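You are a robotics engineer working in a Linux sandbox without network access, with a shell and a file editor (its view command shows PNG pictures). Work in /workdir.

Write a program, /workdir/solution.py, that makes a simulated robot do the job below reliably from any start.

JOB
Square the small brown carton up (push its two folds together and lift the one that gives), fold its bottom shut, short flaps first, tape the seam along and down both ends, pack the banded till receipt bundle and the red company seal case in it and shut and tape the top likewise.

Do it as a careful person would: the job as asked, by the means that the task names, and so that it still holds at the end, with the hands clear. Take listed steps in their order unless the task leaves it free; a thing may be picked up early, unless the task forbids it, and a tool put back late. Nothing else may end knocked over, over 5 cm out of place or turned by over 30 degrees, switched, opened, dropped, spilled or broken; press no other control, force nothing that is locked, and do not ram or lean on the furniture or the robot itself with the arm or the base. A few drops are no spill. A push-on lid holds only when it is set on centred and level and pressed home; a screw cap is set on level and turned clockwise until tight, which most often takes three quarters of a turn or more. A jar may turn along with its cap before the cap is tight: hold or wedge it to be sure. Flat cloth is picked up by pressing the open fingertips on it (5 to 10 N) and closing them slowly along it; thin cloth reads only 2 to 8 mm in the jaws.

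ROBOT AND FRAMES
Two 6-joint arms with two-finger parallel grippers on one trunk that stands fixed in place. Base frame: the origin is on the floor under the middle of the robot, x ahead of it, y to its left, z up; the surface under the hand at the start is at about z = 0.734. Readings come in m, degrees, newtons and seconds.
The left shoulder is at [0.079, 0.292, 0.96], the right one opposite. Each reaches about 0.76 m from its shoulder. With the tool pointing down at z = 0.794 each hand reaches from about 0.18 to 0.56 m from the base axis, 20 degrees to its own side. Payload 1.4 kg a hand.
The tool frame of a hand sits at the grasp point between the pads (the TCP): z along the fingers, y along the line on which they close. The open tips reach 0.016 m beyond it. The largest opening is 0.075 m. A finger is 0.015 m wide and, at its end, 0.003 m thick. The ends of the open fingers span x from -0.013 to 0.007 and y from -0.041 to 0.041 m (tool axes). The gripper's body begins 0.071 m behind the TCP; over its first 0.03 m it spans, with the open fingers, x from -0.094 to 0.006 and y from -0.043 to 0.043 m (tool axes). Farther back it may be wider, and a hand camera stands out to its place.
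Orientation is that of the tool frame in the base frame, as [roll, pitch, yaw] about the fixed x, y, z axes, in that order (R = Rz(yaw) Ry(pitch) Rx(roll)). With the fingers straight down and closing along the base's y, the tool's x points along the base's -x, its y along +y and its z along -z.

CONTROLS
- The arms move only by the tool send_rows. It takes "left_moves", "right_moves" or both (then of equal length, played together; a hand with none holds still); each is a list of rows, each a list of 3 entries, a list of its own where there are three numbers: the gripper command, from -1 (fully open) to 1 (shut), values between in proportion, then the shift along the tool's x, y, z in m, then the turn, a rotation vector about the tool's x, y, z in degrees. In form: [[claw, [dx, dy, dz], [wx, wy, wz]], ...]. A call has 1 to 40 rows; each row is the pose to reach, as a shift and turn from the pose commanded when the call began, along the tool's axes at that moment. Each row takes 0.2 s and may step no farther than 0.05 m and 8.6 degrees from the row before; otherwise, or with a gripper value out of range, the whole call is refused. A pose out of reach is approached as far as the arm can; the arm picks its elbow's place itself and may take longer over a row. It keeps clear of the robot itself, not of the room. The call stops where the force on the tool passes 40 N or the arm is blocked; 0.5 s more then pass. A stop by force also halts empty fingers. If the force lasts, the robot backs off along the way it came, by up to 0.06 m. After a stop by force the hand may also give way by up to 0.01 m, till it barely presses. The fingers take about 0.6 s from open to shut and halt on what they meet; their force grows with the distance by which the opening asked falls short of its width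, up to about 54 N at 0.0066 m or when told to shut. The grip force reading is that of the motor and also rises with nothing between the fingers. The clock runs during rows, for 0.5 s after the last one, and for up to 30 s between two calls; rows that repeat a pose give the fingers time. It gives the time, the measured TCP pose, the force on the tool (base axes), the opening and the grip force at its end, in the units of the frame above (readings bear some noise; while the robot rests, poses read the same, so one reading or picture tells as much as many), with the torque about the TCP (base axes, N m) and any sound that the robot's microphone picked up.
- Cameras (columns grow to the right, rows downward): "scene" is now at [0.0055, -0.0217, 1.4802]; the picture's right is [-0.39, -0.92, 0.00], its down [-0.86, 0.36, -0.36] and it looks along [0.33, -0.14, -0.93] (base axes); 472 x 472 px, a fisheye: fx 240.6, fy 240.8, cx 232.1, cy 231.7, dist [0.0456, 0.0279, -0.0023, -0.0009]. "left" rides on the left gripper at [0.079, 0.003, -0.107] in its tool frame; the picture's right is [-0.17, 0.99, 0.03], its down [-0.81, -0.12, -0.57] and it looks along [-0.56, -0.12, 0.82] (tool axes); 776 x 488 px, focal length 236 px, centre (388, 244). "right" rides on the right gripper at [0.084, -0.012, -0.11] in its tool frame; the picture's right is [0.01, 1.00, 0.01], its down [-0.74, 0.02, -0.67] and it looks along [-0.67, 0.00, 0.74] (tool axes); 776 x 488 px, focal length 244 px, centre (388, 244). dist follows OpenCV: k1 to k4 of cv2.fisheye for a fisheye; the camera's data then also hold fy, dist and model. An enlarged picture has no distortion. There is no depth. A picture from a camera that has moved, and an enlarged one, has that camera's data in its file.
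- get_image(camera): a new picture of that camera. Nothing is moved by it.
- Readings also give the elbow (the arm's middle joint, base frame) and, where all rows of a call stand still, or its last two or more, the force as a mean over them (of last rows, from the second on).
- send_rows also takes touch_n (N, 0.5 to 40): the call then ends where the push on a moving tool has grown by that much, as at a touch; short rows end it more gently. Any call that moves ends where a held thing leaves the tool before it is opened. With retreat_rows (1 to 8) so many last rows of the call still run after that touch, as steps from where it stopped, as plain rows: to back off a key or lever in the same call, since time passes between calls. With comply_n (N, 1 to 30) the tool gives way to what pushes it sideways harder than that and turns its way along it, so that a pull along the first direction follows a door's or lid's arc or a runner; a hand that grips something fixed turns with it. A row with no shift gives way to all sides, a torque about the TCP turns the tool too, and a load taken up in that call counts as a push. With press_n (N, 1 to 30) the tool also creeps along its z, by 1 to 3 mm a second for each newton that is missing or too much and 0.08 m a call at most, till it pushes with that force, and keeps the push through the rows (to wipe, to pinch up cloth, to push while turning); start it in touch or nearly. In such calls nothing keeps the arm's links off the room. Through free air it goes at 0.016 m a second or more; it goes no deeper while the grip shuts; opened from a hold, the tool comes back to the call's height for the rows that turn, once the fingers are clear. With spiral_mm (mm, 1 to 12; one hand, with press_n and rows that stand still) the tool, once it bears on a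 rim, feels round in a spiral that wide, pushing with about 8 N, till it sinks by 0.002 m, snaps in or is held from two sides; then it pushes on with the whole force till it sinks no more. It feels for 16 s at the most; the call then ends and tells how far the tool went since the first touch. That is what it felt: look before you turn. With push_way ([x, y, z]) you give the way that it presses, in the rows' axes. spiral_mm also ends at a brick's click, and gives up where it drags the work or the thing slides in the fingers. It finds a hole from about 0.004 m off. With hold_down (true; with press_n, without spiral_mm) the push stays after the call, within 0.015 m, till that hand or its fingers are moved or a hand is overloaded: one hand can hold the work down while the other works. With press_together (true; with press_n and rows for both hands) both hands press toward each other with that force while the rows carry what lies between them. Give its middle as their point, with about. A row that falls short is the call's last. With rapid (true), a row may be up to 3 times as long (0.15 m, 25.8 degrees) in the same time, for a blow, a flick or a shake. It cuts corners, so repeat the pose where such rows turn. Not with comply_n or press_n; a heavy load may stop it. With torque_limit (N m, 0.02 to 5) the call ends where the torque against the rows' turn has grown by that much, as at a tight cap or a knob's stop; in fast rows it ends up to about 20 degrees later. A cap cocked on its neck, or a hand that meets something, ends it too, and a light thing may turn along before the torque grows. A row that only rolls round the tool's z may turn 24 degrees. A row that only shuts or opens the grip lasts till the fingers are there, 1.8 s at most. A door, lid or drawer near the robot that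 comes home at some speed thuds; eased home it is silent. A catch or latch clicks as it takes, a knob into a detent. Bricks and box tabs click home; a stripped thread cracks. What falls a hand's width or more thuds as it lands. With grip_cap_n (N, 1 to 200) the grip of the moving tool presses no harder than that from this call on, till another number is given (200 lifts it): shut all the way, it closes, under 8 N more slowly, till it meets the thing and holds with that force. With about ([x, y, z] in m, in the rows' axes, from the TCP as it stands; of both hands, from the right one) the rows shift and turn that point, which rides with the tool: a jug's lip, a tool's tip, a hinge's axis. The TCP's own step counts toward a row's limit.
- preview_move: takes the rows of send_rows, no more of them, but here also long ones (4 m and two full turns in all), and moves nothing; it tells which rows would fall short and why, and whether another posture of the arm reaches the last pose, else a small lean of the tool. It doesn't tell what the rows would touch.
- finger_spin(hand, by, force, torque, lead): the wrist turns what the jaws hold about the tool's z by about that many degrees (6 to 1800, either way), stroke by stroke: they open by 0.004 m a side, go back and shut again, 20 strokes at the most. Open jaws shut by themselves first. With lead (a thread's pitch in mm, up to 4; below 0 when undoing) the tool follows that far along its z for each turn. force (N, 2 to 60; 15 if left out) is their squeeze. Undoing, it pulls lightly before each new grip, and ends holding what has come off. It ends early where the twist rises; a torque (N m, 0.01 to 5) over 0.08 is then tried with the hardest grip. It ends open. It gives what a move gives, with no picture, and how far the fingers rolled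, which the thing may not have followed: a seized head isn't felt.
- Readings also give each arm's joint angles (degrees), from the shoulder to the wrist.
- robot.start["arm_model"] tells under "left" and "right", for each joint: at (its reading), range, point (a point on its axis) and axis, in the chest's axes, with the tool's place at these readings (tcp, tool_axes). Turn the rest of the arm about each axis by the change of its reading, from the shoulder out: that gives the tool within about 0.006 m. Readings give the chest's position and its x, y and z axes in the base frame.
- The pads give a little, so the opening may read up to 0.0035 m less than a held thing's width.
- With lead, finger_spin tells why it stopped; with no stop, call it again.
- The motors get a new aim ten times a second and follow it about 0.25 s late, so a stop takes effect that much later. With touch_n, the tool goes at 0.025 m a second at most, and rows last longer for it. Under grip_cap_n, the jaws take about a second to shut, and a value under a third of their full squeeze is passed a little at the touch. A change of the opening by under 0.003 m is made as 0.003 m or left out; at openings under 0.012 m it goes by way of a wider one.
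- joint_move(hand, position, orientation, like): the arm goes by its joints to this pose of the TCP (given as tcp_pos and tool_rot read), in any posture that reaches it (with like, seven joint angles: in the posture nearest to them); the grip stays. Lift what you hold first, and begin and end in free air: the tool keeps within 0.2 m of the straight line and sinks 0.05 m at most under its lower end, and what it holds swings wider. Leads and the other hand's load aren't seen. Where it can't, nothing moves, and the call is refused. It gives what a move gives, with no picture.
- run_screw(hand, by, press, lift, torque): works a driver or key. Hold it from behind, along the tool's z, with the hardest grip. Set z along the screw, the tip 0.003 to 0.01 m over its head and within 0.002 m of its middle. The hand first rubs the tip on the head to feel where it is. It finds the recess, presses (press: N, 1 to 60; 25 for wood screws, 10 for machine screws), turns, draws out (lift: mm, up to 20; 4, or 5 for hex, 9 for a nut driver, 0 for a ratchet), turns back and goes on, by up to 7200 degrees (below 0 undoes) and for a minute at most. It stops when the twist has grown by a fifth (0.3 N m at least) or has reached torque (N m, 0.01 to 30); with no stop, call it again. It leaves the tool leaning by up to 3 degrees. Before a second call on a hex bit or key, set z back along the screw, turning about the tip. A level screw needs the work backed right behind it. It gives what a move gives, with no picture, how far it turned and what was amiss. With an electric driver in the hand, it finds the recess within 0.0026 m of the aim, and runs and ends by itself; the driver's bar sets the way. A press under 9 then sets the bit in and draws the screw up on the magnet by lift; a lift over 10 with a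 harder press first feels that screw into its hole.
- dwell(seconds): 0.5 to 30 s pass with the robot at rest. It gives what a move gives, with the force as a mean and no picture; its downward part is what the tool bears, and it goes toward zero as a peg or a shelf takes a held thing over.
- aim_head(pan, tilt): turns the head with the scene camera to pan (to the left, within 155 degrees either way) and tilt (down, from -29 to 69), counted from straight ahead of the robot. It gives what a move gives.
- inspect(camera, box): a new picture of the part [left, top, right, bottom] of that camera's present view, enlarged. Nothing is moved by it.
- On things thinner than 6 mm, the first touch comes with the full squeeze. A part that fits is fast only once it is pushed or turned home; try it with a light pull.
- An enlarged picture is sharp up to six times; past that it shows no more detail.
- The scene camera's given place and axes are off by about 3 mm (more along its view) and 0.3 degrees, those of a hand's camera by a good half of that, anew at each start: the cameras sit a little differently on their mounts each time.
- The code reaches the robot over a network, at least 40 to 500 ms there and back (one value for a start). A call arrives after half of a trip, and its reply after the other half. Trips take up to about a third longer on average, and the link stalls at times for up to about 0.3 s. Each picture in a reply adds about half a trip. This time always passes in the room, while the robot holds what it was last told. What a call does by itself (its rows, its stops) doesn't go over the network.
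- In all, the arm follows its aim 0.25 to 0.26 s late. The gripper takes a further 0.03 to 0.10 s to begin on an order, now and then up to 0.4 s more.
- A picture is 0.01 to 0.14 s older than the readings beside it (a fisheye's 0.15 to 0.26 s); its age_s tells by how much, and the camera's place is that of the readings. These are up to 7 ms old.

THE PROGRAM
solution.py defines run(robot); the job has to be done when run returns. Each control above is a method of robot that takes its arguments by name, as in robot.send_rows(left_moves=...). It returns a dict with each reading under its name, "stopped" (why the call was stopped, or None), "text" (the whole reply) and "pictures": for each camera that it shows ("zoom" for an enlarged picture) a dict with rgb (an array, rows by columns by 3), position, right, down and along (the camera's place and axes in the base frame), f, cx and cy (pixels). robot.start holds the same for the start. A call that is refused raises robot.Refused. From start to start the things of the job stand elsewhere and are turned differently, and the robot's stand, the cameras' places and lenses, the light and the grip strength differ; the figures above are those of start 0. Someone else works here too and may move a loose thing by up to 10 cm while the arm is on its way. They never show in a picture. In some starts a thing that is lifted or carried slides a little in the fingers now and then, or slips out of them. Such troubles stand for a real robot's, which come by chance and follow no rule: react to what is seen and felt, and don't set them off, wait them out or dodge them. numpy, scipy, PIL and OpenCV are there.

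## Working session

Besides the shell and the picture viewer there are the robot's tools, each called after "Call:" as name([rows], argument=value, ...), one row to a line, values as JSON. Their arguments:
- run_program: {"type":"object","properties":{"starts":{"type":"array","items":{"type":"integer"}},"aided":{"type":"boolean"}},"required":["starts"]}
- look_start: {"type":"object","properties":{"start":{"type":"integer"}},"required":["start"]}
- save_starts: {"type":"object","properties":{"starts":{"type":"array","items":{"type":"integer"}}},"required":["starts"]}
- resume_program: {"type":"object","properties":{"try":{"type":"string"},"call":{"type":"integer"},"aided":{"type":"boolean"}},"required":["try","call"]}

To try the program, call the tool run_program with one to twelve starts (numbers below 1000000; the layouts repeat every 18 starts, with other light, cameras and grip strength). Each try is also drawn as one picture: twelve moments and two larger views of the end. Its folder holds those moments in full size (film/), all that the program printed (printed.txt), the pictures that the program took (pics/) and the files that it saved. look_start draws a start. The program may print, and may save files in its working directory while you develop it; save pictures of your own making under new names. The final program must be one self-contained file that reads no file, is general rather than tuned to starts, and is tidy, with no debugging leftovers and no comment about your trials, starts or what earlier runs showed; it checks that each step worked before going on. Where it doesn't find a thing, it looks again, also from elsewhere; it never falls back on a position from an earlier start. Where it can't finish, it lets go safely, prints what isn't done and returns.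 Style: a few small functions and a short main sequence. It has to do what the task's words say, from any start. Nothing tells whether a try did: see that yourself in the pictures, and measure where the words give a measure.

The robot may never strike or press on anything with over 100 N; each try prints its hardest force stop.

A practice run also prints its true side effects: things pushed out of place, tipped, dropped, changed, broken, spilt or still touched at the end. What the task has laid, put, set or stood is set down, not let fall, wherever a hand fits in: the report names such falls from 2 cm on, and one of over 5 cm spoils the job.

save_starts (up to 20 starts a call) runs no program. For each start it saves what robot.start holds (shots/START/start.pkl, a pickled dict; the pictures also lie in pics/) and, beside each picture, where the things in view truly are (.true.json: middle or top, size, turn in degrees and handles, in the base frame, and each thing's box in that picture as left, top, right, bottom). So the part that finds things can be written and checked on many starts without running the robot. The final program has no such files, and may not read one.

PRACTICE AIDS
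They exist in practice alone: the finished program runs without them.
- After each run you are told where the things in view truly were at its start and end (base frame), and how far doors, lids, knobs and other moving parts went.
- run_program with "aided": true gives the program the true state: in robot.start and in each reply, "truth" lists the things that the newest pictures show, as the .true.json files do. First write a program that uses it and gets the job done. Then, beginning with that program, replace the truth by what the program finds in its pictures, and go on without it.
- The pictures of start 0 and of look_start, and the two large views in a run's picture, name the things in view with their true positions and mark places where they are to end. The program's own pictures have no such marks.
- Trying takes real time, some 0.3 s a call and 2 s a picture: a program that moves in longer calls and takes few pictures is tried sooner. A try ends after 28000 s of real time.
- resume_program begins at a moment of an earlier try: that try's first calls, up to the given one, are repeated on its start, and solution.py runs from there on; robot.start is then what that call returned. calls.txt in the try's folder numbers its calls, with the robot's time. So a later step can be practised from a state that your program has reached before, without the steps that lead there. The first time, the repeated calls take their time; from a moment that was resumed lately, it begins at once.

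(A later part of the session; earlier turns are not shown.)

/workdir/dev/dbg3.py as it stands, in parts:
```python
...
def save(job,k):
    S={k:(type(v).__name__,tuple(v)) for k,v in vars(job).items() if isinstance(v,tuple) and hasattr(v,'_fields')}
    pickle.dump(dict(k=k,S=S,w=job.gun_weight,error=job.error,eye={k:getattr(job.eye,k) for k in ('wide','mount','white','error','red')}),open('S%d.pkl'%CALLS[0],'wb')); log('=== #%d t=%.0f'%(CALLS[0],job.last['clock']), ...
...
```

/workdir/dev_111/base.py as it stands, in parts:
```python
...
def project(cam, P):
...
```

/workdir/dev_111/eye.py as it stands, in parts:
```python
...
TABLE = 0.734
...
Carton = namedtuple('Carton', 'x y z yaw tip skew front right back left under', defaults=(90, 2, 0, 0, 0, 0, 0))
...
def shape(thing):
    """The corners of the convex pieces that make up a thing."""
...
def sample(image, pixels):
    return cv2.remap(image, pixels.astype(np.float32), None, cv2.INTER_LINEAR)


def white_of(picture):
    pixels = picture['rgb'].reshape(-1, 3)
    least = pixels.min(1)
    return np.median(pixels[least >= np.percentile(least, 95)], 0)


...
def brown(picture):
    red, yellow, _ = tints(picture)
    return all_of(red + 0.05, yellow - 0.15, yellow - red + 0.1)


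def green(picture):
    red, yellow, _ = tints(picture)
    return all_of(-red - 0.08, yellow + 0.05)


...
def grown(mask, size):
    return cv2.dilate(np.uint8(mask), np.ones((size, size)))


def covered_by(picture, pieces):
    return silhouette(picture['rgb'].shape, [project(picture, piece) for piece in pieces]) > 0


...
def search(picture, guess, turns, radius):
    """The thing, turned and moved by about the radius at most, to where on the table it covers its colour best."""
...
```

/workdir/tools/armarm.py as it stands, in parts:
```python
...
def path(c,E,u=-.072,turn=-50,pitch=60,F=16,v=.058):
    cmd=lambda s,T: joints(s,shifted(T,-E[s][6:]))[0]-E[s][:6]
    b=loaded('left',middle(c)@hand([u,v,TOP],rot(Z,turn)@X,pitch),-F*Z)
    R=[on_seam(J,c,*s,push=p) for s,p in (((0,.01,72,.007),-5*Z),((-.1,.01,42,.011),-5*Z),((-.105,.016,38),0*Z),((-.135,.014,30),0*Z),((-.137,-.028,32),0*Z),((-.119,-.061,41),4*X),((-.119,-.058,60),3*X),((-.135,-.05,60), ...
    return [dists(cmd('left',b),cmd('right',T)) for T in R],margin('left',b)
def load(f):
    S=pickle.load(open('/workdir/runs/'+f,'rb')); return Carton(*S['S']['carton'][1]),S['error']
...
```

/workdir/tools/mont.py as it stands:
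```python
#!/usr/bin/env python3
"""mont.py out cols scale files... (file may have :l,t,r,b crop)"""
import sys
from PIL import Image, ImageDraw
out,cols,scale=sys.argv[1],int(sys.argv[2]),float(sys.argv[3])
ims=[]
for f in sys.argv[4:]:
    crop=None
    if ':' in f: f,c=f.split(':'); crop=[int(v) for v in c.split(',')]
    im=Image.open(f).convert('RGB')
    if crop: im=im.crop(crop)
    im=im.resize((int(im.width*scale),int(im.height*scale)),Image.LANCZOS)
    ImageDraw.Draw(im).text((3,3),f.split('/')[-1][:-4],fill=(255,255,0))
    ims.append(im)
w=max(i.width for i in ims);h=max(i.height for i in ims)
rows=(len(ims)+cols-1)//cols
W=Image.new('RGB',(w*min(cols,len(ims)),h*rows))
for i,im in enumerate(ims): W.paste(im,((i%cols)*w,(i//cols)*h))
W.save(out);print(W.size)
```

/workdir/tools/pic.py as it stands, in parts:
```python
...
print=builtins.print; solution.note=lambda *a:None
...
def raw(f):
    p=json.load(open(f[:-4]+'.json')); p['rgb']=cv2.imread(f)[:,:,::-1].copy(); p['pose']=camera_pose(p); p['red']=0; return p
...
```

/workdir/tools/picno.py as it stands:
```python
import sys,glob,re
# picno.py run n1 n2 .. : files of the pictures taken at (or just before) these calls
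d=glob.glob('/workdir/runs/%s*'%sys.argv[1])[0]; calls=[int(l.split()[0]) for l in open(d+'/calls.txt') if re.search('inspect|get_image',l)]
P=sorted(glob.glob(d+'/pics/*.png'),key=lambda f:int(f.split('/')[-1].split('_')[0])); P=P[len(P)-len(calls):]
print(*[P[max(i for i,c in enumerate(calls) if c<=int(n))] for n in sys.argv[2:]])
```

```bash
cd /workdir && ls shots | head -50; ls runs | wc -l; du -sh runs; df -h . | tail -1; cat dev/dbg3.py
```

```text
0
1
10
11
12
13
14
15
16
17
2
3
4
5
6
7
8
9
195
8.8G	runs
/dev/vda        252G   11G   71G  13% /
import re,pickle,time,os,glob,traceback
np.set_printoptions(precision=3, suppress=True, linewidth=200)
TRUTH={}; LOG=[]; CALLS=[0]; JOB=[]; OUT=[]
_print=print
def log(*a): OUT.append(' '.join(map(str,a))); open('log.txt','w').write('\n'.join(OUT)+'\n')
def print(*a): _print('#%d'%CALLS[0],*a); log('#%d'%CALLS[0],*a)
class Spy:
    def __init__(s,r): s.r=r; s.start=r.start; s.Refused=r.Refused; s.note(r.start)
    def note(s,r):
        if r.get('truth'):
            s.fresh={t['name'].replace('small brown carton','c').strip():t for t in r['truth']}
            for n in ('outgoing goods tray','carton leaflet')+((NAMES['Bundle'],NAMES['Case']) if JOB and not JOB[0].eye.red else ()):
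                if n in s.fresh:
                    if n in TRUTH and np.linalg.norm(d:=np.subtract(s.fresh[n]['centre'],TRUTH[n]['centre']))>.003: print('PUSHED',n[-7:],(d*1e3).round(),s.fresh[n]['yaw']-TRUTH[n]['yaw'],'since',TRUTH[n]['n'])
                    s.fresh[n]['n']=CALLS[0]
            TRUTH.update(s.fresh)
        h=''.join(re.findall('heard:(.*)',r.get('text','')))
        if h: (print if re.sub('rip|snap|[, ]','',h) else log)('   heard',h)
        return r
    def __getattr__(s,n):
        if n=='fresh': return {}
        def f(**k):
            r=getattr(s.r,n)(**k); CALLS[0]+=1; return s.note(r)
        return f
def errs(g,sides=SIDES):
    return ' '.join('%s e%s F%s'%(s[0],np.round((g.where(s)[:3,3]-g.goal[s][:3,3])*1000).astype(int),np.round(g.last[s+'_force']).astype(int)) for s in sides)
def short(t): return '('+' '.join('%.3f'%v if i<3 or (len(t)==7 and i>3) else '%.0f'%v for i,v in enumerate(t))+')'
def brief():
    o=[]; T=JOB[0].robot.fresh
    for n,t in sorted(T.items()):
        if 'wall' in n and n!=max(k for k in T if 'wall' in k): continue
        if 'now' in t and 'flap' in n and (abs(t['now'])<3 or 'bottom' in n and JOB[0].carton and JOB[0].carton.under and abs(t['now']-90)<2): continue
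        if 'now' in t: o.append('%s=%.0f' % (''.join(w[0] for w in n.split()[1:]).upper(), t['now']))
    for a,b in (('c','c back wall'),('c left wall','c right wall')):
        if a in T and b in T: o.append('%s y%s t%s'%((np.add(T[a]['centre'],T[b]['centre'])/2),T[a].get('yaw'),T[a].get('tilt'))); break
    return ' '.join(o)
NAMES={'Gun':'red tape gun','Bundle':'banded till receipt bundle','Case':'red company seal case'}
def note(kind,*a):
    if not JOB: return
    if kind=='place': log(' place %.0f'%a[0][0],short(a[0][1][:4]))
    if kind=='tips' and isinstance(a[0],Job): log('   tips',*[(at(inv(middle(a[2]))@a[0].where(s),Z*TIP)*1000).round() for s in SIDES],'aim',(at(inv(middle(a[2]))@a[1][0],Z*TIP)*1000).round(),'lead',*a[3][:,3:].round())
    if kind=='square' and isinstance(a[0],Job): log('   square',a[2],*[(tips(inv(ground(a[1]))@a[0].where(s))*1000).round() for s in SIDES],'span %.0f lag %.0f'%(span(*map(a[0].where,SIDES))*1000,span(a[0].where('right'),a[0].goal['right'])*1000))
    if kind=='short': log('  !!',[l[:200] for l in a[0].split('\n') if 'short by' in l or 'stop' in l],[f.name+':%d'%f.lineno for f in traceback.extract_stack()[-6:-3]])
    if kind=='weight': log('   weight %.1f'%a[0].gun_weight,errs(a[0],['right']))
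    if kind=='hand': log(' #%d hand %.2f'%(CALLS[0],a[0]),short(a[1]),(at(inv(ground(a[2])),a[1][:3])*1000).round(),errs(JOB[0],['left']),brief())
    if kind=='grip':
        g=JOB[0].robot.fresh.get('red tape gun'); G=JOB[0].where('right')@inv(WORK_GRIP); d=g and at(inv(G),[g['centre'],g['handles'][0]])
        log('   grip %.1f %.1f %.1f'%tuple(a[0]*[1e3,1e3,1]),'%.2f'%a[1],g and 'true %s droop %.1f'%((d[0]*1000).round(),np.degrees((d[1]-d[0])[2]/.094)))
    if kind=='item':
        F=JOB[0].robot.fresh; c=F.get('c inside') or F.get('c'); M=c and inv(pose(c.get('centre') or c.get('top'),rot(Z,c['yaw'])))
        if c: log('  item',*[(n[:6],(at(M,t['centre'])*1000).round(),(t['yaw']-c['yaw'])%180,t.get('tilt')) for n,t in F.items() if n in (NAMES['Bundle'],NAMES['Case'])])
    if kind=='steer' and isinstance(a[0],Job): log('   steer %.0f'%(a[1]*1e3),((a[2]-Z*TOP)*1e3).round())
    if kind=='lane': log('  lane',np.round(a[1],2))
    if kind=='still': log(' #%d still %.2f %.0f mm %.0f'%(CALLS[0],a[0],*np.multiply(gap(ground(a[1]),ground(a[2])),[1000,1])))
    if kind=='survey':
        log(' survey %.2f'%a[3],short(a[0].carton[:4]),a[0].error); pickle.dump(dict(pics=a[2],truth=dict(TRUTH),wide=a[0].eye.wide,mount=a[0].eye.mount,place0=a[0].carton[:4]),open('D.pkl','wb'))
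    if kind=='plan': pickle.dump(dict(p=a[0],carton=tuple(a[1]),gun=tuple(a[2]),truth=dict(TRUTH)),open('P.pkl','wb'))
    if kind=='find':
        p,gs,t,sh=a; T=JOB[0].robot.fresh.get(NAMES.get(type(t).__name__))
        log(' #%d see %.2f'%(CALLS[0],sh),short(t),'|',brief() if isinstance(t,Carton) else T and (T['centre'],T.get('yaw'),T.get('tilt')) or '')
        if sh<.7: LOG.append(dict(n=CALLS[0],p=p,guesses=[(type(g).__name__,tuple(g)) for g in gs],thing=(type(t).__name__,tuple(t)),share=sh,truth=dict(JOB[0].robot.fresh))); pickle.dump(LOG,open('L.pkl','wb'))
ALL=[s for v in STEPS.values() for s in v]
def save(job,k):
    S={k:(type(v).__name__,tuple(v)) for k,v in vars(job).items() if isinstance(v,tuple) and hasattr(v,'_fields')}
    pickle.dump(dict(k=k,S=S,w=job.gun_weight,error=job.error,eye={k:getattr(job.eye,k) for k in ('wide','mount','white','error','red')}),open('S%d.pkl'%CALLS[0],'wb')); log('=== #%d t=%.0f'%(CALLS[0],job.last['clock']),k,ALL[k].__name__ if k<len(ALL) else 'END')
def begin(robot,f=None):
    robot=Spy(robot)
    if f is None: job=Job(robot); job.k=0
    else:
        job=Job.__new__(Job); Rig.__init__(job,robot); D=pickle.load(open('/workdir/runs/'+f,'rb')); job.error=D['error']; job.eye=Eye.__new__(Eye); vars(job.eye).update({'red':0,**D['eye']},rig=job,robot=robot); job.k=D.get('k'); job.gun_grip=WORK_GRIP; job.gun_weight=D.get('w',GUN_WEIGHT)
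        for k,(t,v) in D['S'].items(): setattr(job,k,globals()[t](*v))
        for s in SIDES: job.goal[s]=job.where(s)
        CALLS[0]+=int(f.split('/S')[1][:-4])
    JOB.append(job); return job
def play(job,n=99):
    try:
        for k in range(job.k,min(job.k+n,len(ALL))): ALL[k](job); save(job,k+1)
        print('OK')
    except Trouble as t: print('TROUBLE in',k,ALL[k].__name__,t)
def watch(job,label='',sides=SIDES):
    job.eye.zoom(job.carton._replace(tip=0,skew=90,under=0),job.carton); log('  #%d'%CALLS[0],label,errs(job,sides),'op',*['%.1f'%(job.opening(s)*1000) for s in sides],brief())
def watching(job,every=None,fast=.2):
    mv=job.move
    def move(left=None,right=None,**k):
        W=[None if w is None else np.reshape(w,(-1,4,4)) for w in (left,right)]; n=max(len(w) for w in W if w is not None); slow=k.get('speed',.15)<fast; e=every if every and slow else n
        for i in range(0,n,e):
            try: mv(*[None if w is None else w[i:i+e] for w in W],**k)
            finally:
                if slow: watch(job,sides=[s for s,w in zip(SIDES,W) if w is not None])
    job.move=move
LAGS=[]; _send=Rig.send
def _logged_send(s,aims,**o):
    before={k:joints(k,s.reading(k))[0] for k in aims[0]}; _send(s,aims,**o)
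    for k in aims[0]: LAGS.append((CALLS[0],k,before[k],joints(k,s.sent[k])[0],joints(k,s.reading(k))[0],s.lead[k].copy(),[f.name for f in traceback.extract_stack()[-5:-1]],s.last[k+'_force'],s.opening(k),s.goal[k],s.where(k)))
    pickle.dump(LAGS,open('J.pkl','wb'))
Rig.send=_logged_send
```

```bash
cd /workdir && export PYTHONPATH=$PYTHONPATH:/workdir/tools && cat > /tmp/a.py <<'E'
from pic import *
d='/workdir/runs/114_start218/pics/'
o=raw(d+'007_scene.png'); w=white_of(o); print(w)
p=dict(raw(d+'013_scene.png'),white=w)
ims=[]
for f in ('013_scene','014_zoom','017_zoom','024_zoom','031_zoom'):
    p=dict(raw(d+f+'.png'),white=w)
    a=cv2.resize(p['rgb'],(400,400)); b=cv2.resize(cv2.cvtColor(np.uint8(brown(p)*255),cv2.COLOR_GRAY2RGB),(400,400)); c=cv2.resize(cv2.cvtColor(np.uint8(green(p)*255),cv2.COLOR_GRAY2RGB),(400,400))
    ims.append(np.vstack([a,b,c]))
cv2.imwrite('/tmp/m.png',np.hstack(ims)[:,:,::-1])
E
python3 /tmp/a.py
```

```text
[255. 223. 202.]
```

View /tmp/m.png

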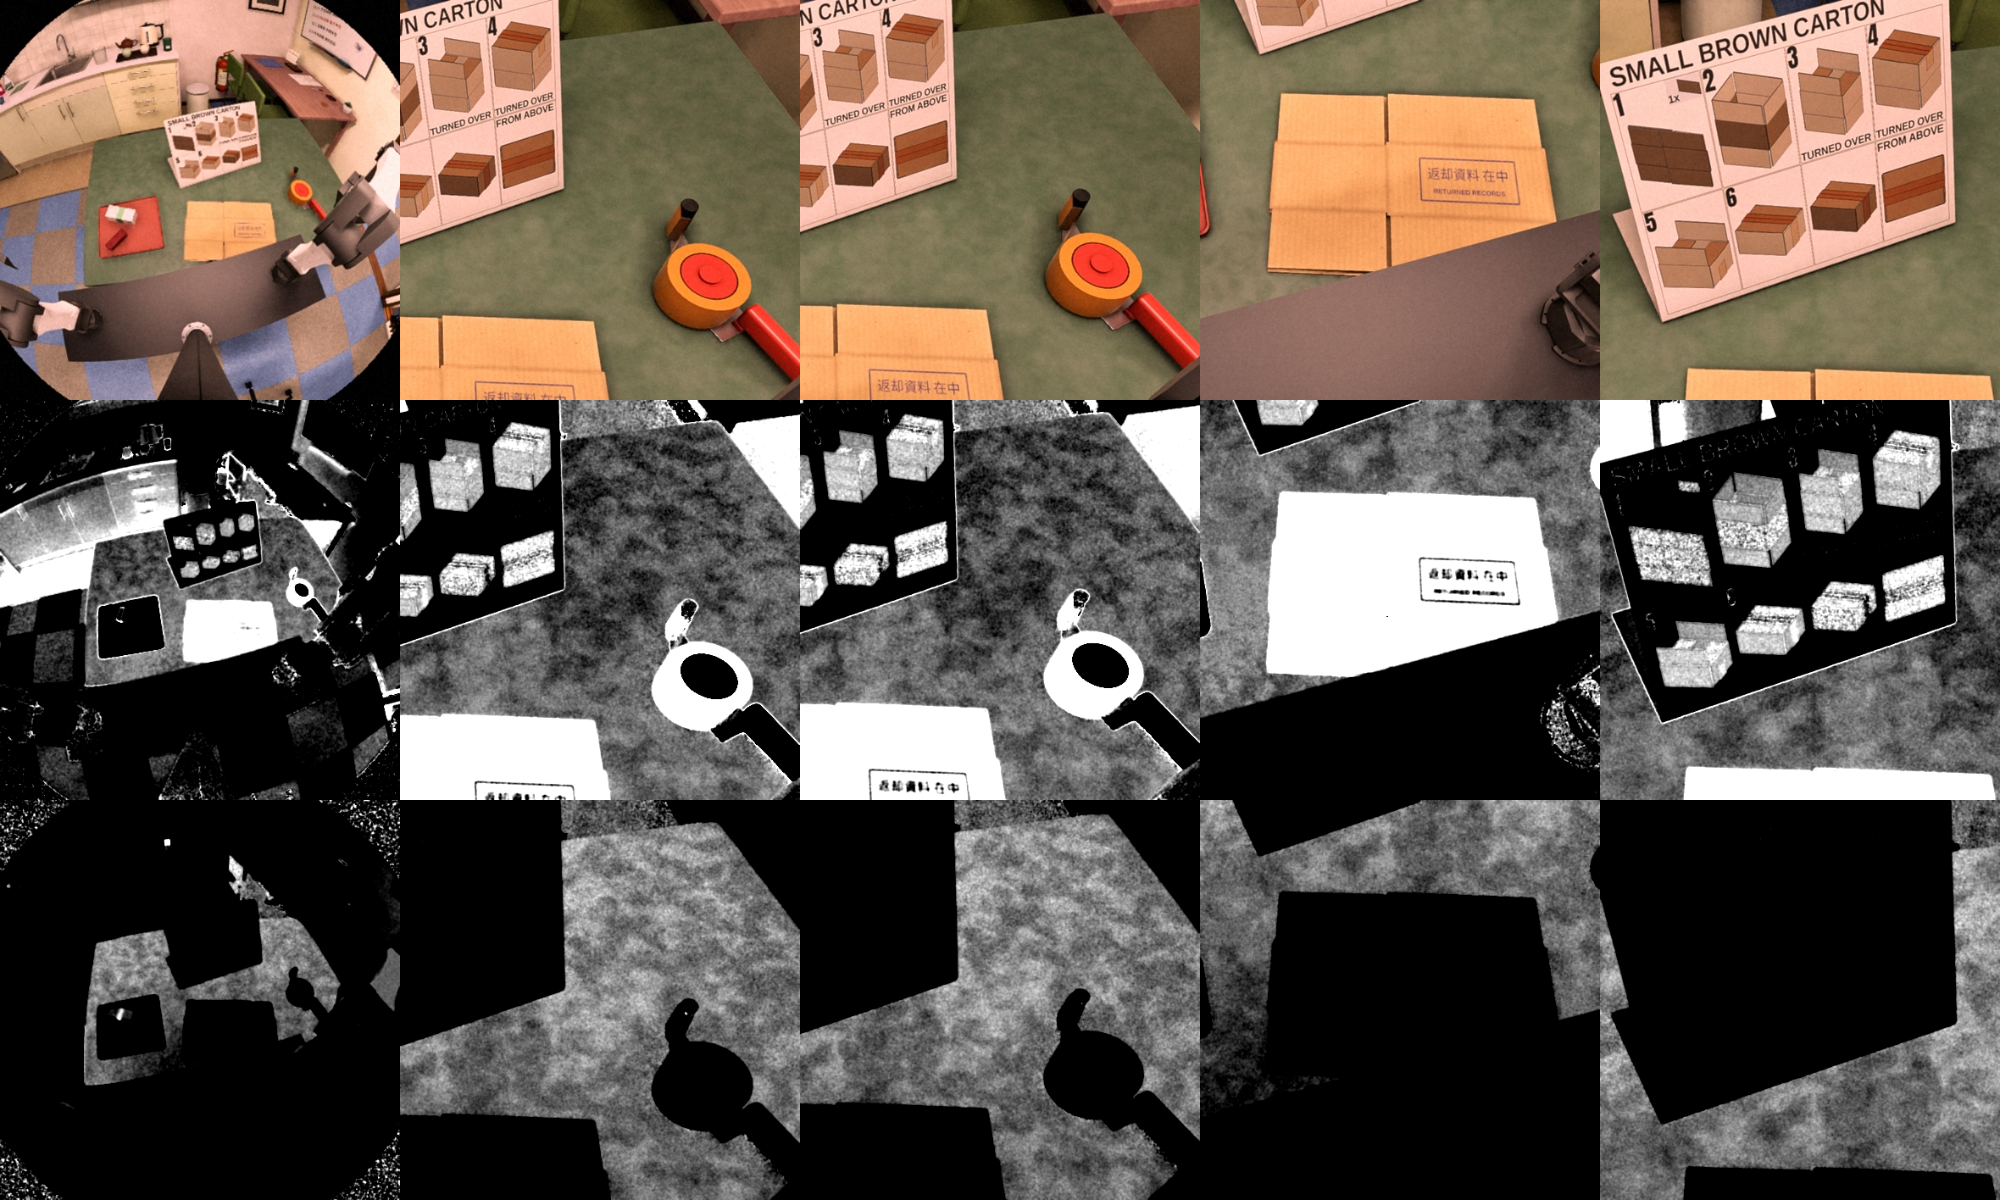

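Call:
save_starts(starts=[1000,1001,1002,1003,1004,1005,1006,1007,1008,1009,1010,1011,1012,1013,1014,1015,1016,1017,1018,1019])

```text
shots/1000: start.pkl, pics/000_scene.true.json, pics/000_right.true.json, pics/000_left.true.json
shots/1001: start.pkl, pics/000_scene.true.json, pics/000_right.true.json, pics/000_left.true.json
shots/1002: start.pkl, pics/000_scene.true.json, pics/000_right.true.json, pics/000_left.true.json
shots/1003: start.pkl, pics/000_scene.true.json, pics/000_right.true.json, pics/000_left.true.json
shots/1004: start.pkl, pics/000_scene.true.json, pics/000_right.true.json, pics/000_left.true.json
shots/1005: start.pkl, pics/000_scene.true.json, pics/000_right.true.json, pics/000_left.true.json
shots/1006: start.pkl, pics/000_scene.true.json, pics/000_right.true.json, pics/000_left.true.json
shots/1007: start.pkl, pics/000_scene.true.json, pics/000_right.true.json, pics/000_left.true.json
shots/1008: start.pkl, pics/000_scene.true.json, pics/000_right.true.json, pics/000_left.true.json
shots/1009: start.pkl, pics/000_scene.true.json, pics/000_right.true.json, pics/000_left.true.json
shots/1010: start.pkl, pics/000_scene.true.json, pics/000_right.true.json, pics/000_left.true.json
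shots/1011: start.pkl, pics/000_scene.true.json, pics/000_right.true.json, pics/000_left.true.json
shots/1012: start.pkl, pics/000_scene.true.json, pics/000_right.true.json, pics/000_left.true.json
shots/1013: start.pkl, pics/000_scene.true.json, pics/000_right.true.json, pics/000_left.true.json
shots/1014: start.pkl, pics/000_scene.true.json, pics/000_right.true.json, pics/000_left.true.json
shots/1015: start.pkl, pics/000_scene.true.json, pics/000_right.true.json, pics/000_left.true.json
shots/1016: start.pkl, pics/000_scene.true.json, pics/000_right.true.json, pics/000_left.true.json
shots/1017: start.pkl, pics/000_scene.true.json, pics/000_right.true.json, pics/000_left.true.json
shots/1018: start.pkl, pics/000_scene.true.json, pics/000_right.true.json, pics/000_left.true.json
shots/1019: start.pkl, pics/000_scene.true.json, pics/000_right.true.json, pics/000_left.true.json
```

```bash
cd /workdir; ls shots/1000 shots/1000/pics; cat shots/1000/pics/*scene*.true.json | python3 -c "
import json,sys
d=json.load(sys.stdin)
for t in (d if isinstance(d,list) else d.get('things',d)): print(t)" | cut -c1-220
```

```text
shots/1000:
pics
start.pkl

shots/1000/pics:
000_left.json
000_left.png
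000_left.true.json
000_right.json
000_right.png
000_right.true.json
000_scene.json
000_scene.png
000_scene.true.json
{'name': 'small brown carton', 'centre': [0.433, 0.038, 0.739], 'size': [0.21, 0.101, 0.004], 'yaw': -107.0, 'tilt': 0, 'foot_top_z': [0.737, 0.741]}
{'name': 'banded till receipt bundle', 'centre': [0.55, 0.358, 0.762], 'size': [0.124, 0.054, 0.042], 'yaw': 91.0, 'tilt': 0, 'foot_top_z': [0.741, 0.783], 'box': [239, 237, 273, 266]}
{'name': 'small brown carton inside', 'top': [0.39, 0.051, 0.816], 'size': [0.198, 0.138], 'yaw': -107.0}
{'name': 'red company seal case', 'centre': [0.441, 0.351, 0.755], 'size': [0.093, 0.033, 0.027], 'yaw': -59.0, 'tilt': 0, 'foot_top_z': [0.741, 0.769], 'box': [227, 265, 253, 278]}
{'name': 'red tape gun', 'centre': [0.423, -0.454, 0.766], 'size': [0.307, 0.125, 0.058], 'yaw': -21.0, 'tilt': 0, 'foot_top_z': [0.737, 0.795], 'handles': [[0.33, -0.437, 0.766]], 'box': [398, 354, 453, 428]}
{'name': 'small brown carton right top flap', 'centre': [0.462, -0.159, 0.742], 'handles': [[0.491, -0.167, 0.742]], 'moves': 'turns', 'axis': [-0.29, -0.96, 0.03], 'pivot': [0.426, -0.148, 0.742], 'now': -0.0, 'shut_ope
{'name': 'small brown carton right wall', 'centre': [0.381, -0.134, 0.742], 'moves': 'turns', 'axis': [-0.96, 0.29, 0.0], 'pivot': [0.402, -0.062, 0.741], 'now': 2.0, 'shut_open': [90.0, 0.0]}
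{'name': 'small brown carton back top flap', 'centre': [0.475, -0.131, 0.748], 'handles': [[0.503, -0.139, 0.748]], 'moves': 'turns', 'axis': [0.29, 0.96, 0.0], 'pivot': [0.438, -0.12, 0.748], 'now': 0.0, 'shut_open': [9
{'name': 'small brown carton back wall', 'centre': [0.39, -0.105, 0.748], 'moves': 'turns', 'axis': [-0.96, 0.29, 0.0], 'pivot': [0.36, -0.206, 0.746], 'now': 178.0, 'shut_open': [90.0, 0.0], 'box': [304, 315, 379, 391]}
{'name': 'small brown carton right bottom flap', 'centre': [0.3, -0.11, 0.742], 'handles': [[0.278, -0.078, 0.741]], 'moves': 'turns', 'axis': [0.29, 0.96, -0.03], 'pivot': [0.336, -0.121, 0.742], 'now': -0.0, 'shut_open
{'name': 'small brown carton back bottom flap', 'centre': [0.304, -0.08, 0.748], 'handles': [[0.266, -0.104, 0.748]], 'moves': 'turns', 'axis': [-0.29, -0.96, 0.0], 'pivot': [0.341, -0.091, 0.748], 'now': 0.0, 'shut_open
{'name': 'outgoing goods tray', 'centre': [0.503, 0.307, 0.743], 'size': [0.255, 0.226, 0.012], 'yaw': 83.0, 'tilt': 0, 'foot_top_z': [0.737, 0.749], 'box': [217, 236, 303, 308]}
```

Call:
save_starts(starts=[1020,1021,1022,1023,1024,1025,1026,1027,1028,1029,1030,1031,1032,1033,1034,1035,1036,1037,1038,1039])

```text
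shots/1020: start.pkl, pics/000_scene.true.json, pics/000_right.true.json, pics/000_left.true.json
shots/1021: start.pkl, pics/000_scene.true.json, pics/000_right.true.json, pics/000_left.true.json
shots/1022: start.pkl, pics/000_scene.true.json, pics/000_right.true.json, pics/000_left.true.json
shots/1023: start.pkl, pics/000_scene.true.json, pics/000_right.true.json, pics/000_left.true.json
shots/1024: start.pkl, pics/000_scene.true.json, pics/000_right.true.json, pics/000_left.true.json
shots/1025: start.pkl, pics/000_scene.true.json, pics/000_right.true.json, pics/000_left.true.json
shots/1026: start.pkl, pics/000_scene.true.json, pics/000_right.true.json, pics/000_left.true.json
shots/1027: start.pkl, pics/000_scene.true.json, pics/000_right.true.json, pics/000_left.true.json
shots/1028: start.pkl, pics/000_scene.true.json, pics/000_right.true.json, pics/000_left.true.json
shots/1029: start.pkl, pics/000_scene.true.json, pics/000_right.true.json, pics/000_left.true.json
shots/1030: start.pkl, pics/000_scene.true.json, pics/000_right.true.json, pics/000_left.true.json
shots/1031: start.pkl, pics/000_scene.true.json, pics/000_right.true.json, pics/000_left.true.json
shots/1032: start.pkl, pics/000_scene.true.json, pics/000_right.true.json, pics/000_left.true.json
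shots/1033: start.pkl, pics/000_scene.true.json, pics/000_right.true.json, pics/000_left.true.json
shots/1034: start.pkl, pics/000_scene.true.json, pics/000_right.true.json, pics/000_left.true.json
shots/1035: start.pkl, pics/000_scene.true.json, pics/000_right.true.json, pics/000_left.true.json
shots/1036: start.pkl, pics/000_scene.true.json, pics/000_right.true.json, pics/000_left.true.json
shots/1037: start.pkl, pics/000_scene.true.json, pics/000_right.true.json, pics/000_left.true.json
shots/1038: start.pkl, pics/000_scene.true.json, pics/000_right.true.json, pics/000_left.true.json
shots/1039: start.pkl, pics/000_scene.true.json, pics/000_right.true.json, pics/000_left.true.json
```

Call:
save_starts(starts=[1040,1041,1042,1043,1044,1045,1046,1047,1048,1049,1050,1051,1052,1053,1054,1055,1056,1057,1058,1059])

```text
shots/1040: start.pkl, pics/000_scene.true.json, pics/000_right.true.json, pics/000_left.true.json
shots/1041: start.pkl, pics/000_scene.true.json, pics/000_right.true.json, pics/000_left.true.json
shots/1042: start.pkl, pics/000_scene.true.json, pics/000_right.true.json, pics/000_left.true.json
shots/1043: start.pkl, pics/000_scene.true.json, pics/000_right.true.json, pics/000_left.true.json
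shots/1044: start.pkl, pics/000_scene.true.json, pics/000_right.true.json, pics/000_left.true.json
shots/1045: start.pkl, pics/000_scene.true.json, pics/000_right.true.json, pics/000_left.true.json
shots/1046: start.pkl, pics/000_scene.true.json, pics/000_right.true.json, pics/000_left.true.json
shots/1047: start.pkl, pics/000_scene.true.json, pics/000_right.true.json, pics/000_left.true.json
start 1048: the simulator could not run this start; take another
start 1049: the simulator could not run this start; take another
start 1050: the simulator could not run this start; take another
start 1051: the simulator could not run this start; take another
start 1052: the simulator could not run this start; take another
start 1053: the simulator could not run this start; take another
start 1054: the simulator could not run this start; take another
start 1055: the simulator could not run this start; take another
start 1056: the simulator could not run this start; take another
start 1057: the simulator could not run this start; take another
start 1058: the simulator could not run this start; take another
start 1059: the simulator could not run this start; take another
```

Call:
save_starts(starts=[1060,1061,1062,1063,1064,1065,1066,1067,1068,1069,1070,1071,1072,1073,1074,1075,1076,1077,1078,1079])

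```text
shots/1060: start.pkl, pics/000_scene.true.json, pics/000_right.true.json, pics/000_left.true.json
shots/1061: start.pkl, pics/000_scene.true.json, pics/000_right.true.json, pics/000_left.true.json
shots/1062: start.pkl, pics/000_scene.true.json, pics/000_right.true.json, pics/000_left.true.json
shots/1063: start.pkl, pics/000_scene.true.json, pics/000_right.true.json, pics/000_left.true.json
shots/1064: start.pkl, pics/000_scene.true.json, pics/000_right.true.json, pics/000_left.true.json
shots/1065: start.pkl, pics/000_scene.true.json, pics/000_right.true.json, pics/000_left.true.json
shots/1066: start.pkl, pics/000_scene.true.json, pics/000_right.true.json, pics/000_left.true.json
shots/1067: start.pkl, pics/000_scene.true.json, pics/000_right.true.json, pics/000_left.true.json
shots/1068: start.pkl, pics/000_scene.true.json, pics/000_right.true.json, pics/000_left.true.json
shots/1069: start.pkl, pics/000_scene.true.json, pics/000_right.true.json, pics/000_left.true.json
shots/1070: start.pkl, pics/000_scene.true.json, pics/000_right.true.json, pics/000_left.true.json
shots/1071: start.pkl, pics/000_scene.true.json, pics/000_right.true.json, pics/000_left.true.json
shots/1072: start.pkl, pics/000_scene.true.json, pics/000_right.true.json, pics/000_left.true.json
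shots/1073: start.pkl, pics/000_scene.true.json, pics/000_right.true.json, pics/000_left.true.json
shots/1074: start.pkl, pics/000_scene.true.json, pics/000_right.true.json, pics/000_left.true.json
shots/1075: start.pkl, pics/000_scene.true.json, pics/000_right.true.json, pics/000_left.true.json
shots/1076: start.pkl, pics/000_scene.true.json, pics/000_right.true.json, pics/000_left.true.json
shots/1077: start.pkl, pics/000_scene.true.json, pics/000_right.true.json, pics/000_left.true.json
shots/1078: start.pkl, pics/000_scene.true.json, pics/000_right.true.json, pics/000_left.true.json
shots/1079: start.pkl, pics/000_scene.true.json, pics/000_right.true.json, pics/000_left.true.json
```

```bash
cd /workdir && ls runs/114_start221/pics | grep -c png; ls runs/114_start221/pics | grep right.png | tr '\n' ' '; python3 tools/mont.py /tmp/m.png 10 0.42 shots/10[0-7]?/pics/000_scene.png
```

```text
127
000_right.png 009_right.png 051_right.png 055_right.png 059_right.png 063_right.png 068_right.png 072_right.png 076_right.png 080_right.png 244_right.png 259_right.png 293_right.png 303_right.png 318_right.png 351_right.png 361_right.png 375_right.png 408_right.png 418_right.png 432_right.png 465_right.png 475_right.png 489_right.png 522_right.png 531_right.png 545_right.png 578_right.png (1980, 1386)
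```

View /tmp/m.png

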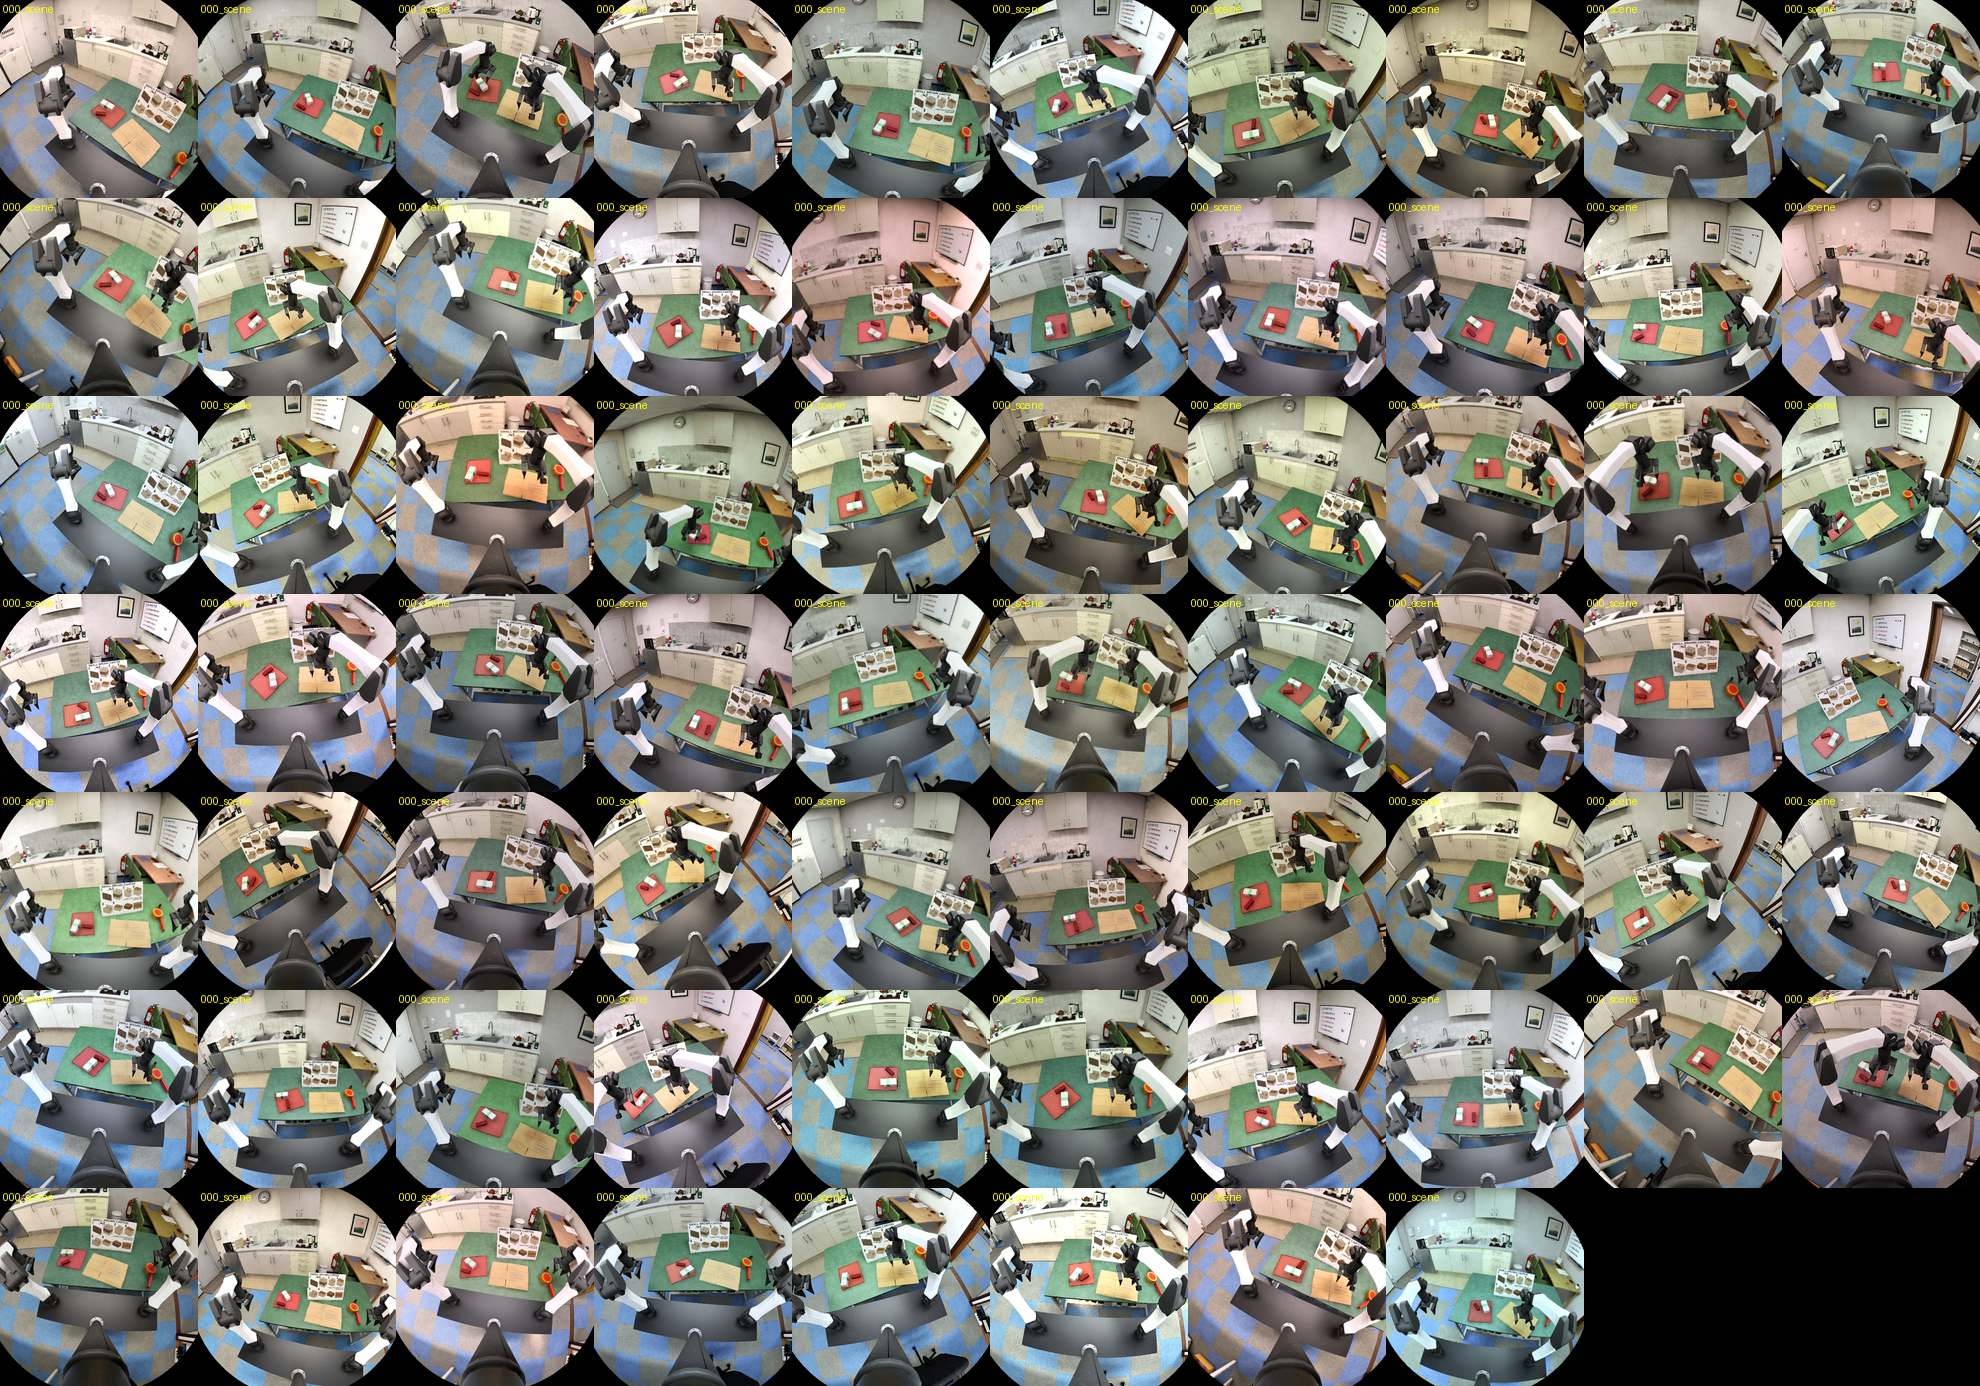

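```bash
cd /workdir && export PYTHONPATH=$PYTHONPATH:/workdir/tools && cat > tools/cols.py <<'E'
"""colour statistics over saved starts and runs"""
from pic import *
import os,pickle,re
def run_scenes():
    seen={}
    for d in sorted(glob.glob('/workdir/runs/*_start*')):
        n=int(d.split('_start')[1]); r=int(os.path.basename(d)[:3])
        if r<57 or not os.path.exists(d+'/pics/007_scene.png'): continue
        F=sorted(glob.glob(d+'/pics/*.png')); Z_=[f for f in F if 'zoom' in f]
        if not Z_: continue
        S=[f for f in F if 'scene' in f and f<Z_[0]]
        seen[n]=(d,d+'/pics/007_scene.png',S[-1],Z_[0])
    return seen
def lg(c): l=np.log(np.asarray(c,float)); return np.array([l[0]-l[1],l[1]-l[2]])
def plate(p):
    pts=np.array([[x,y,0.9] for x in np.linspace(.05,.11,7) for y in np.r_[np.linspace(-.2,-.07,14),np.linspace(.07,.2,14)]])
    px=project(p,pts); ok=(px>0).all(1)&(px<470).all(1)
    return np.median(sample(p['rgb'],px[ok][None])[0],0) if ok.sum()>20 else np.full(3,np.nan)
if __name__=='__main__':
    R=run_scenes(); print(len(R),sorted(R))
    rows=[]
    for n,(d,w,s,z) in sorted(R.items()):
        o=raw(w); W=white_of(o); p=dict(raw(s),white=W if n!=218 else W*[1.15,1,1]); zz=dict(raw(z),white=p['white'])
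        c=search(p,Carton(0.4,-0.1,TABLE,-90),range(-85,90,5),1)
        m=cv2.erode(np.uint8(covered_by(p,shape(c))),np.ones((7,7)))>0; card=np.median(p['rgb'][m],0)
        ring_=(grown(m,31)>0)&~(grown(m,17)>0)&(green(p)>.3); tab=np.median(p['rgb'][ring_],0); pl=plate(p)
        rows.append(np.r_[n,lg(W),lg(pl),lg(card),lg(tab),W.max(),card.max(),W.mean(),card[1],tab[1],pl[1]])
    A=np.array(rows); np.save('/tmp/cols.npy',A)
    np.set_printoptions(precision=2,threshold=99999)
    print(A[np.argsort(A[:,7]-A[:,1])][[0,1,2,3,-6,-5,-4,-3,-2,-1]])
    N=['white','plate','card','table']
    for i in range(4):
        for j in range(i+1,4):
            D=A[:,1+2*j:3+2*j]-A[:,1+2*i:3+2*i]; print(N[j],'-',N[i],'mean',np.nanmean(D,0),'sd',np.nanstd(D,0).round(3).tolist(),'min',np.nanmin(D,0),'max',np.nanmax(D,0))
E
python3 tools/cols.py
```

```text
64 [1, 2, 3, 4, 5, 6, 7, 8, 9, 10, 11, 12, 13, 14, 15, 16, 17, 18, 20, 24, 25, 26, 31, 35, 38, 42, 49, 53, 109, 112, 114, 119, 126, 127, 128, 138, 143, 147, 149, 151, 200, 201, 202, 203, 204, 205, 206, 207, 208, 209, 210, 211, 212, 213, 214, 215, 216, 217, 218, 219, 220, 221, 222, 223]
[[ 12.    -0.03   0.12  -0.04   0.09   0.13   0.46  -0.44   0.38 230.   204.   219.33 179.   117.    93.  ]
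 [217.    -0.01   0.    -0.08  -0.06   0.07   0.26  -0.42   0.16 255.   223.   254.33 208.   179.   107.  ]
 [127.     0.     0.    -0.08  -0.04   0.03   0.34  -0.4    0.19 255.   255.   255.   247.   176.   117.5 ]
 [223.     0.04  -0.02   0.05  -0.11   0.2    0.27  -0.33   0.21 255.   254.   249.   207.   151.   106.  ]
 [119.     0.     0.     0.07  -0.     0.07   0.26  -0.19   0.16 255.   255.   254.67 237.   198.   143.  ]
 [221.     0.03   0.03   0.08   0.01   0.12   0.25  -0.14   0.26 255.   255.   248.   227.   196.   136.  ]
 [207.     0.     0.     0.06   0.01   0.14   0.23  -0.15   0.2  255.   255.   254.33 221.   203.   151.  ]
 [208.     0.06   0.12   0.14   0.09   0.24   0.43  -0.09   0.26 255.   253.   236.   199.   122.   101.  ]
 [  8.     0.02   0.04   0.12   0.02   0.1    0.37  -0.12   0.18 255.   255.   248.   230.   174.   121.  ]
 [218.     0.13   0.1    0.3    0.09   0.36   0.44   0.08   0.31 255.   253.   226.67 176.   125.    98.5 ]]
plate - white mean [-0.   -0.03] sd [0.045, 0.031] min [-0.1  -0.13] max [0.16 0.03]
card - white mean [0.12 0.27] sd [0.035, 0.052] min [0.   0.18] max [0.23 0.43]
table - white mean [-0.27  0.2 ] sd [0.068, 0.054] min [-0.41  0.07] max [-0.06  0.34]
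card - plate mean [0.12 0.3 ] sd [0.041, 0.048] min [-0.02  0.22] max [0.2  0.41]
table - plate mean [-0.27  0.23] sd [0.048, 0.055] min [-0.4   0.12] max [-0.2   0.35]
table - card mean [-0.39 -0.07] sd [0.068, 0.065] min [-0.58 -0.2 ] max [-0.23  0.11]
```

```bash
cd /workdir && export PYTHONPATH=$PYTHONPATH:/workdir/tools && d=runs/114_start221/pics; python3 tools/mont.py /tmp/m.png 2 1 $d/055_right.png $d/293_right.png $d/351_right.png $d/578_right.png
```

```text
(1552, 976)
```

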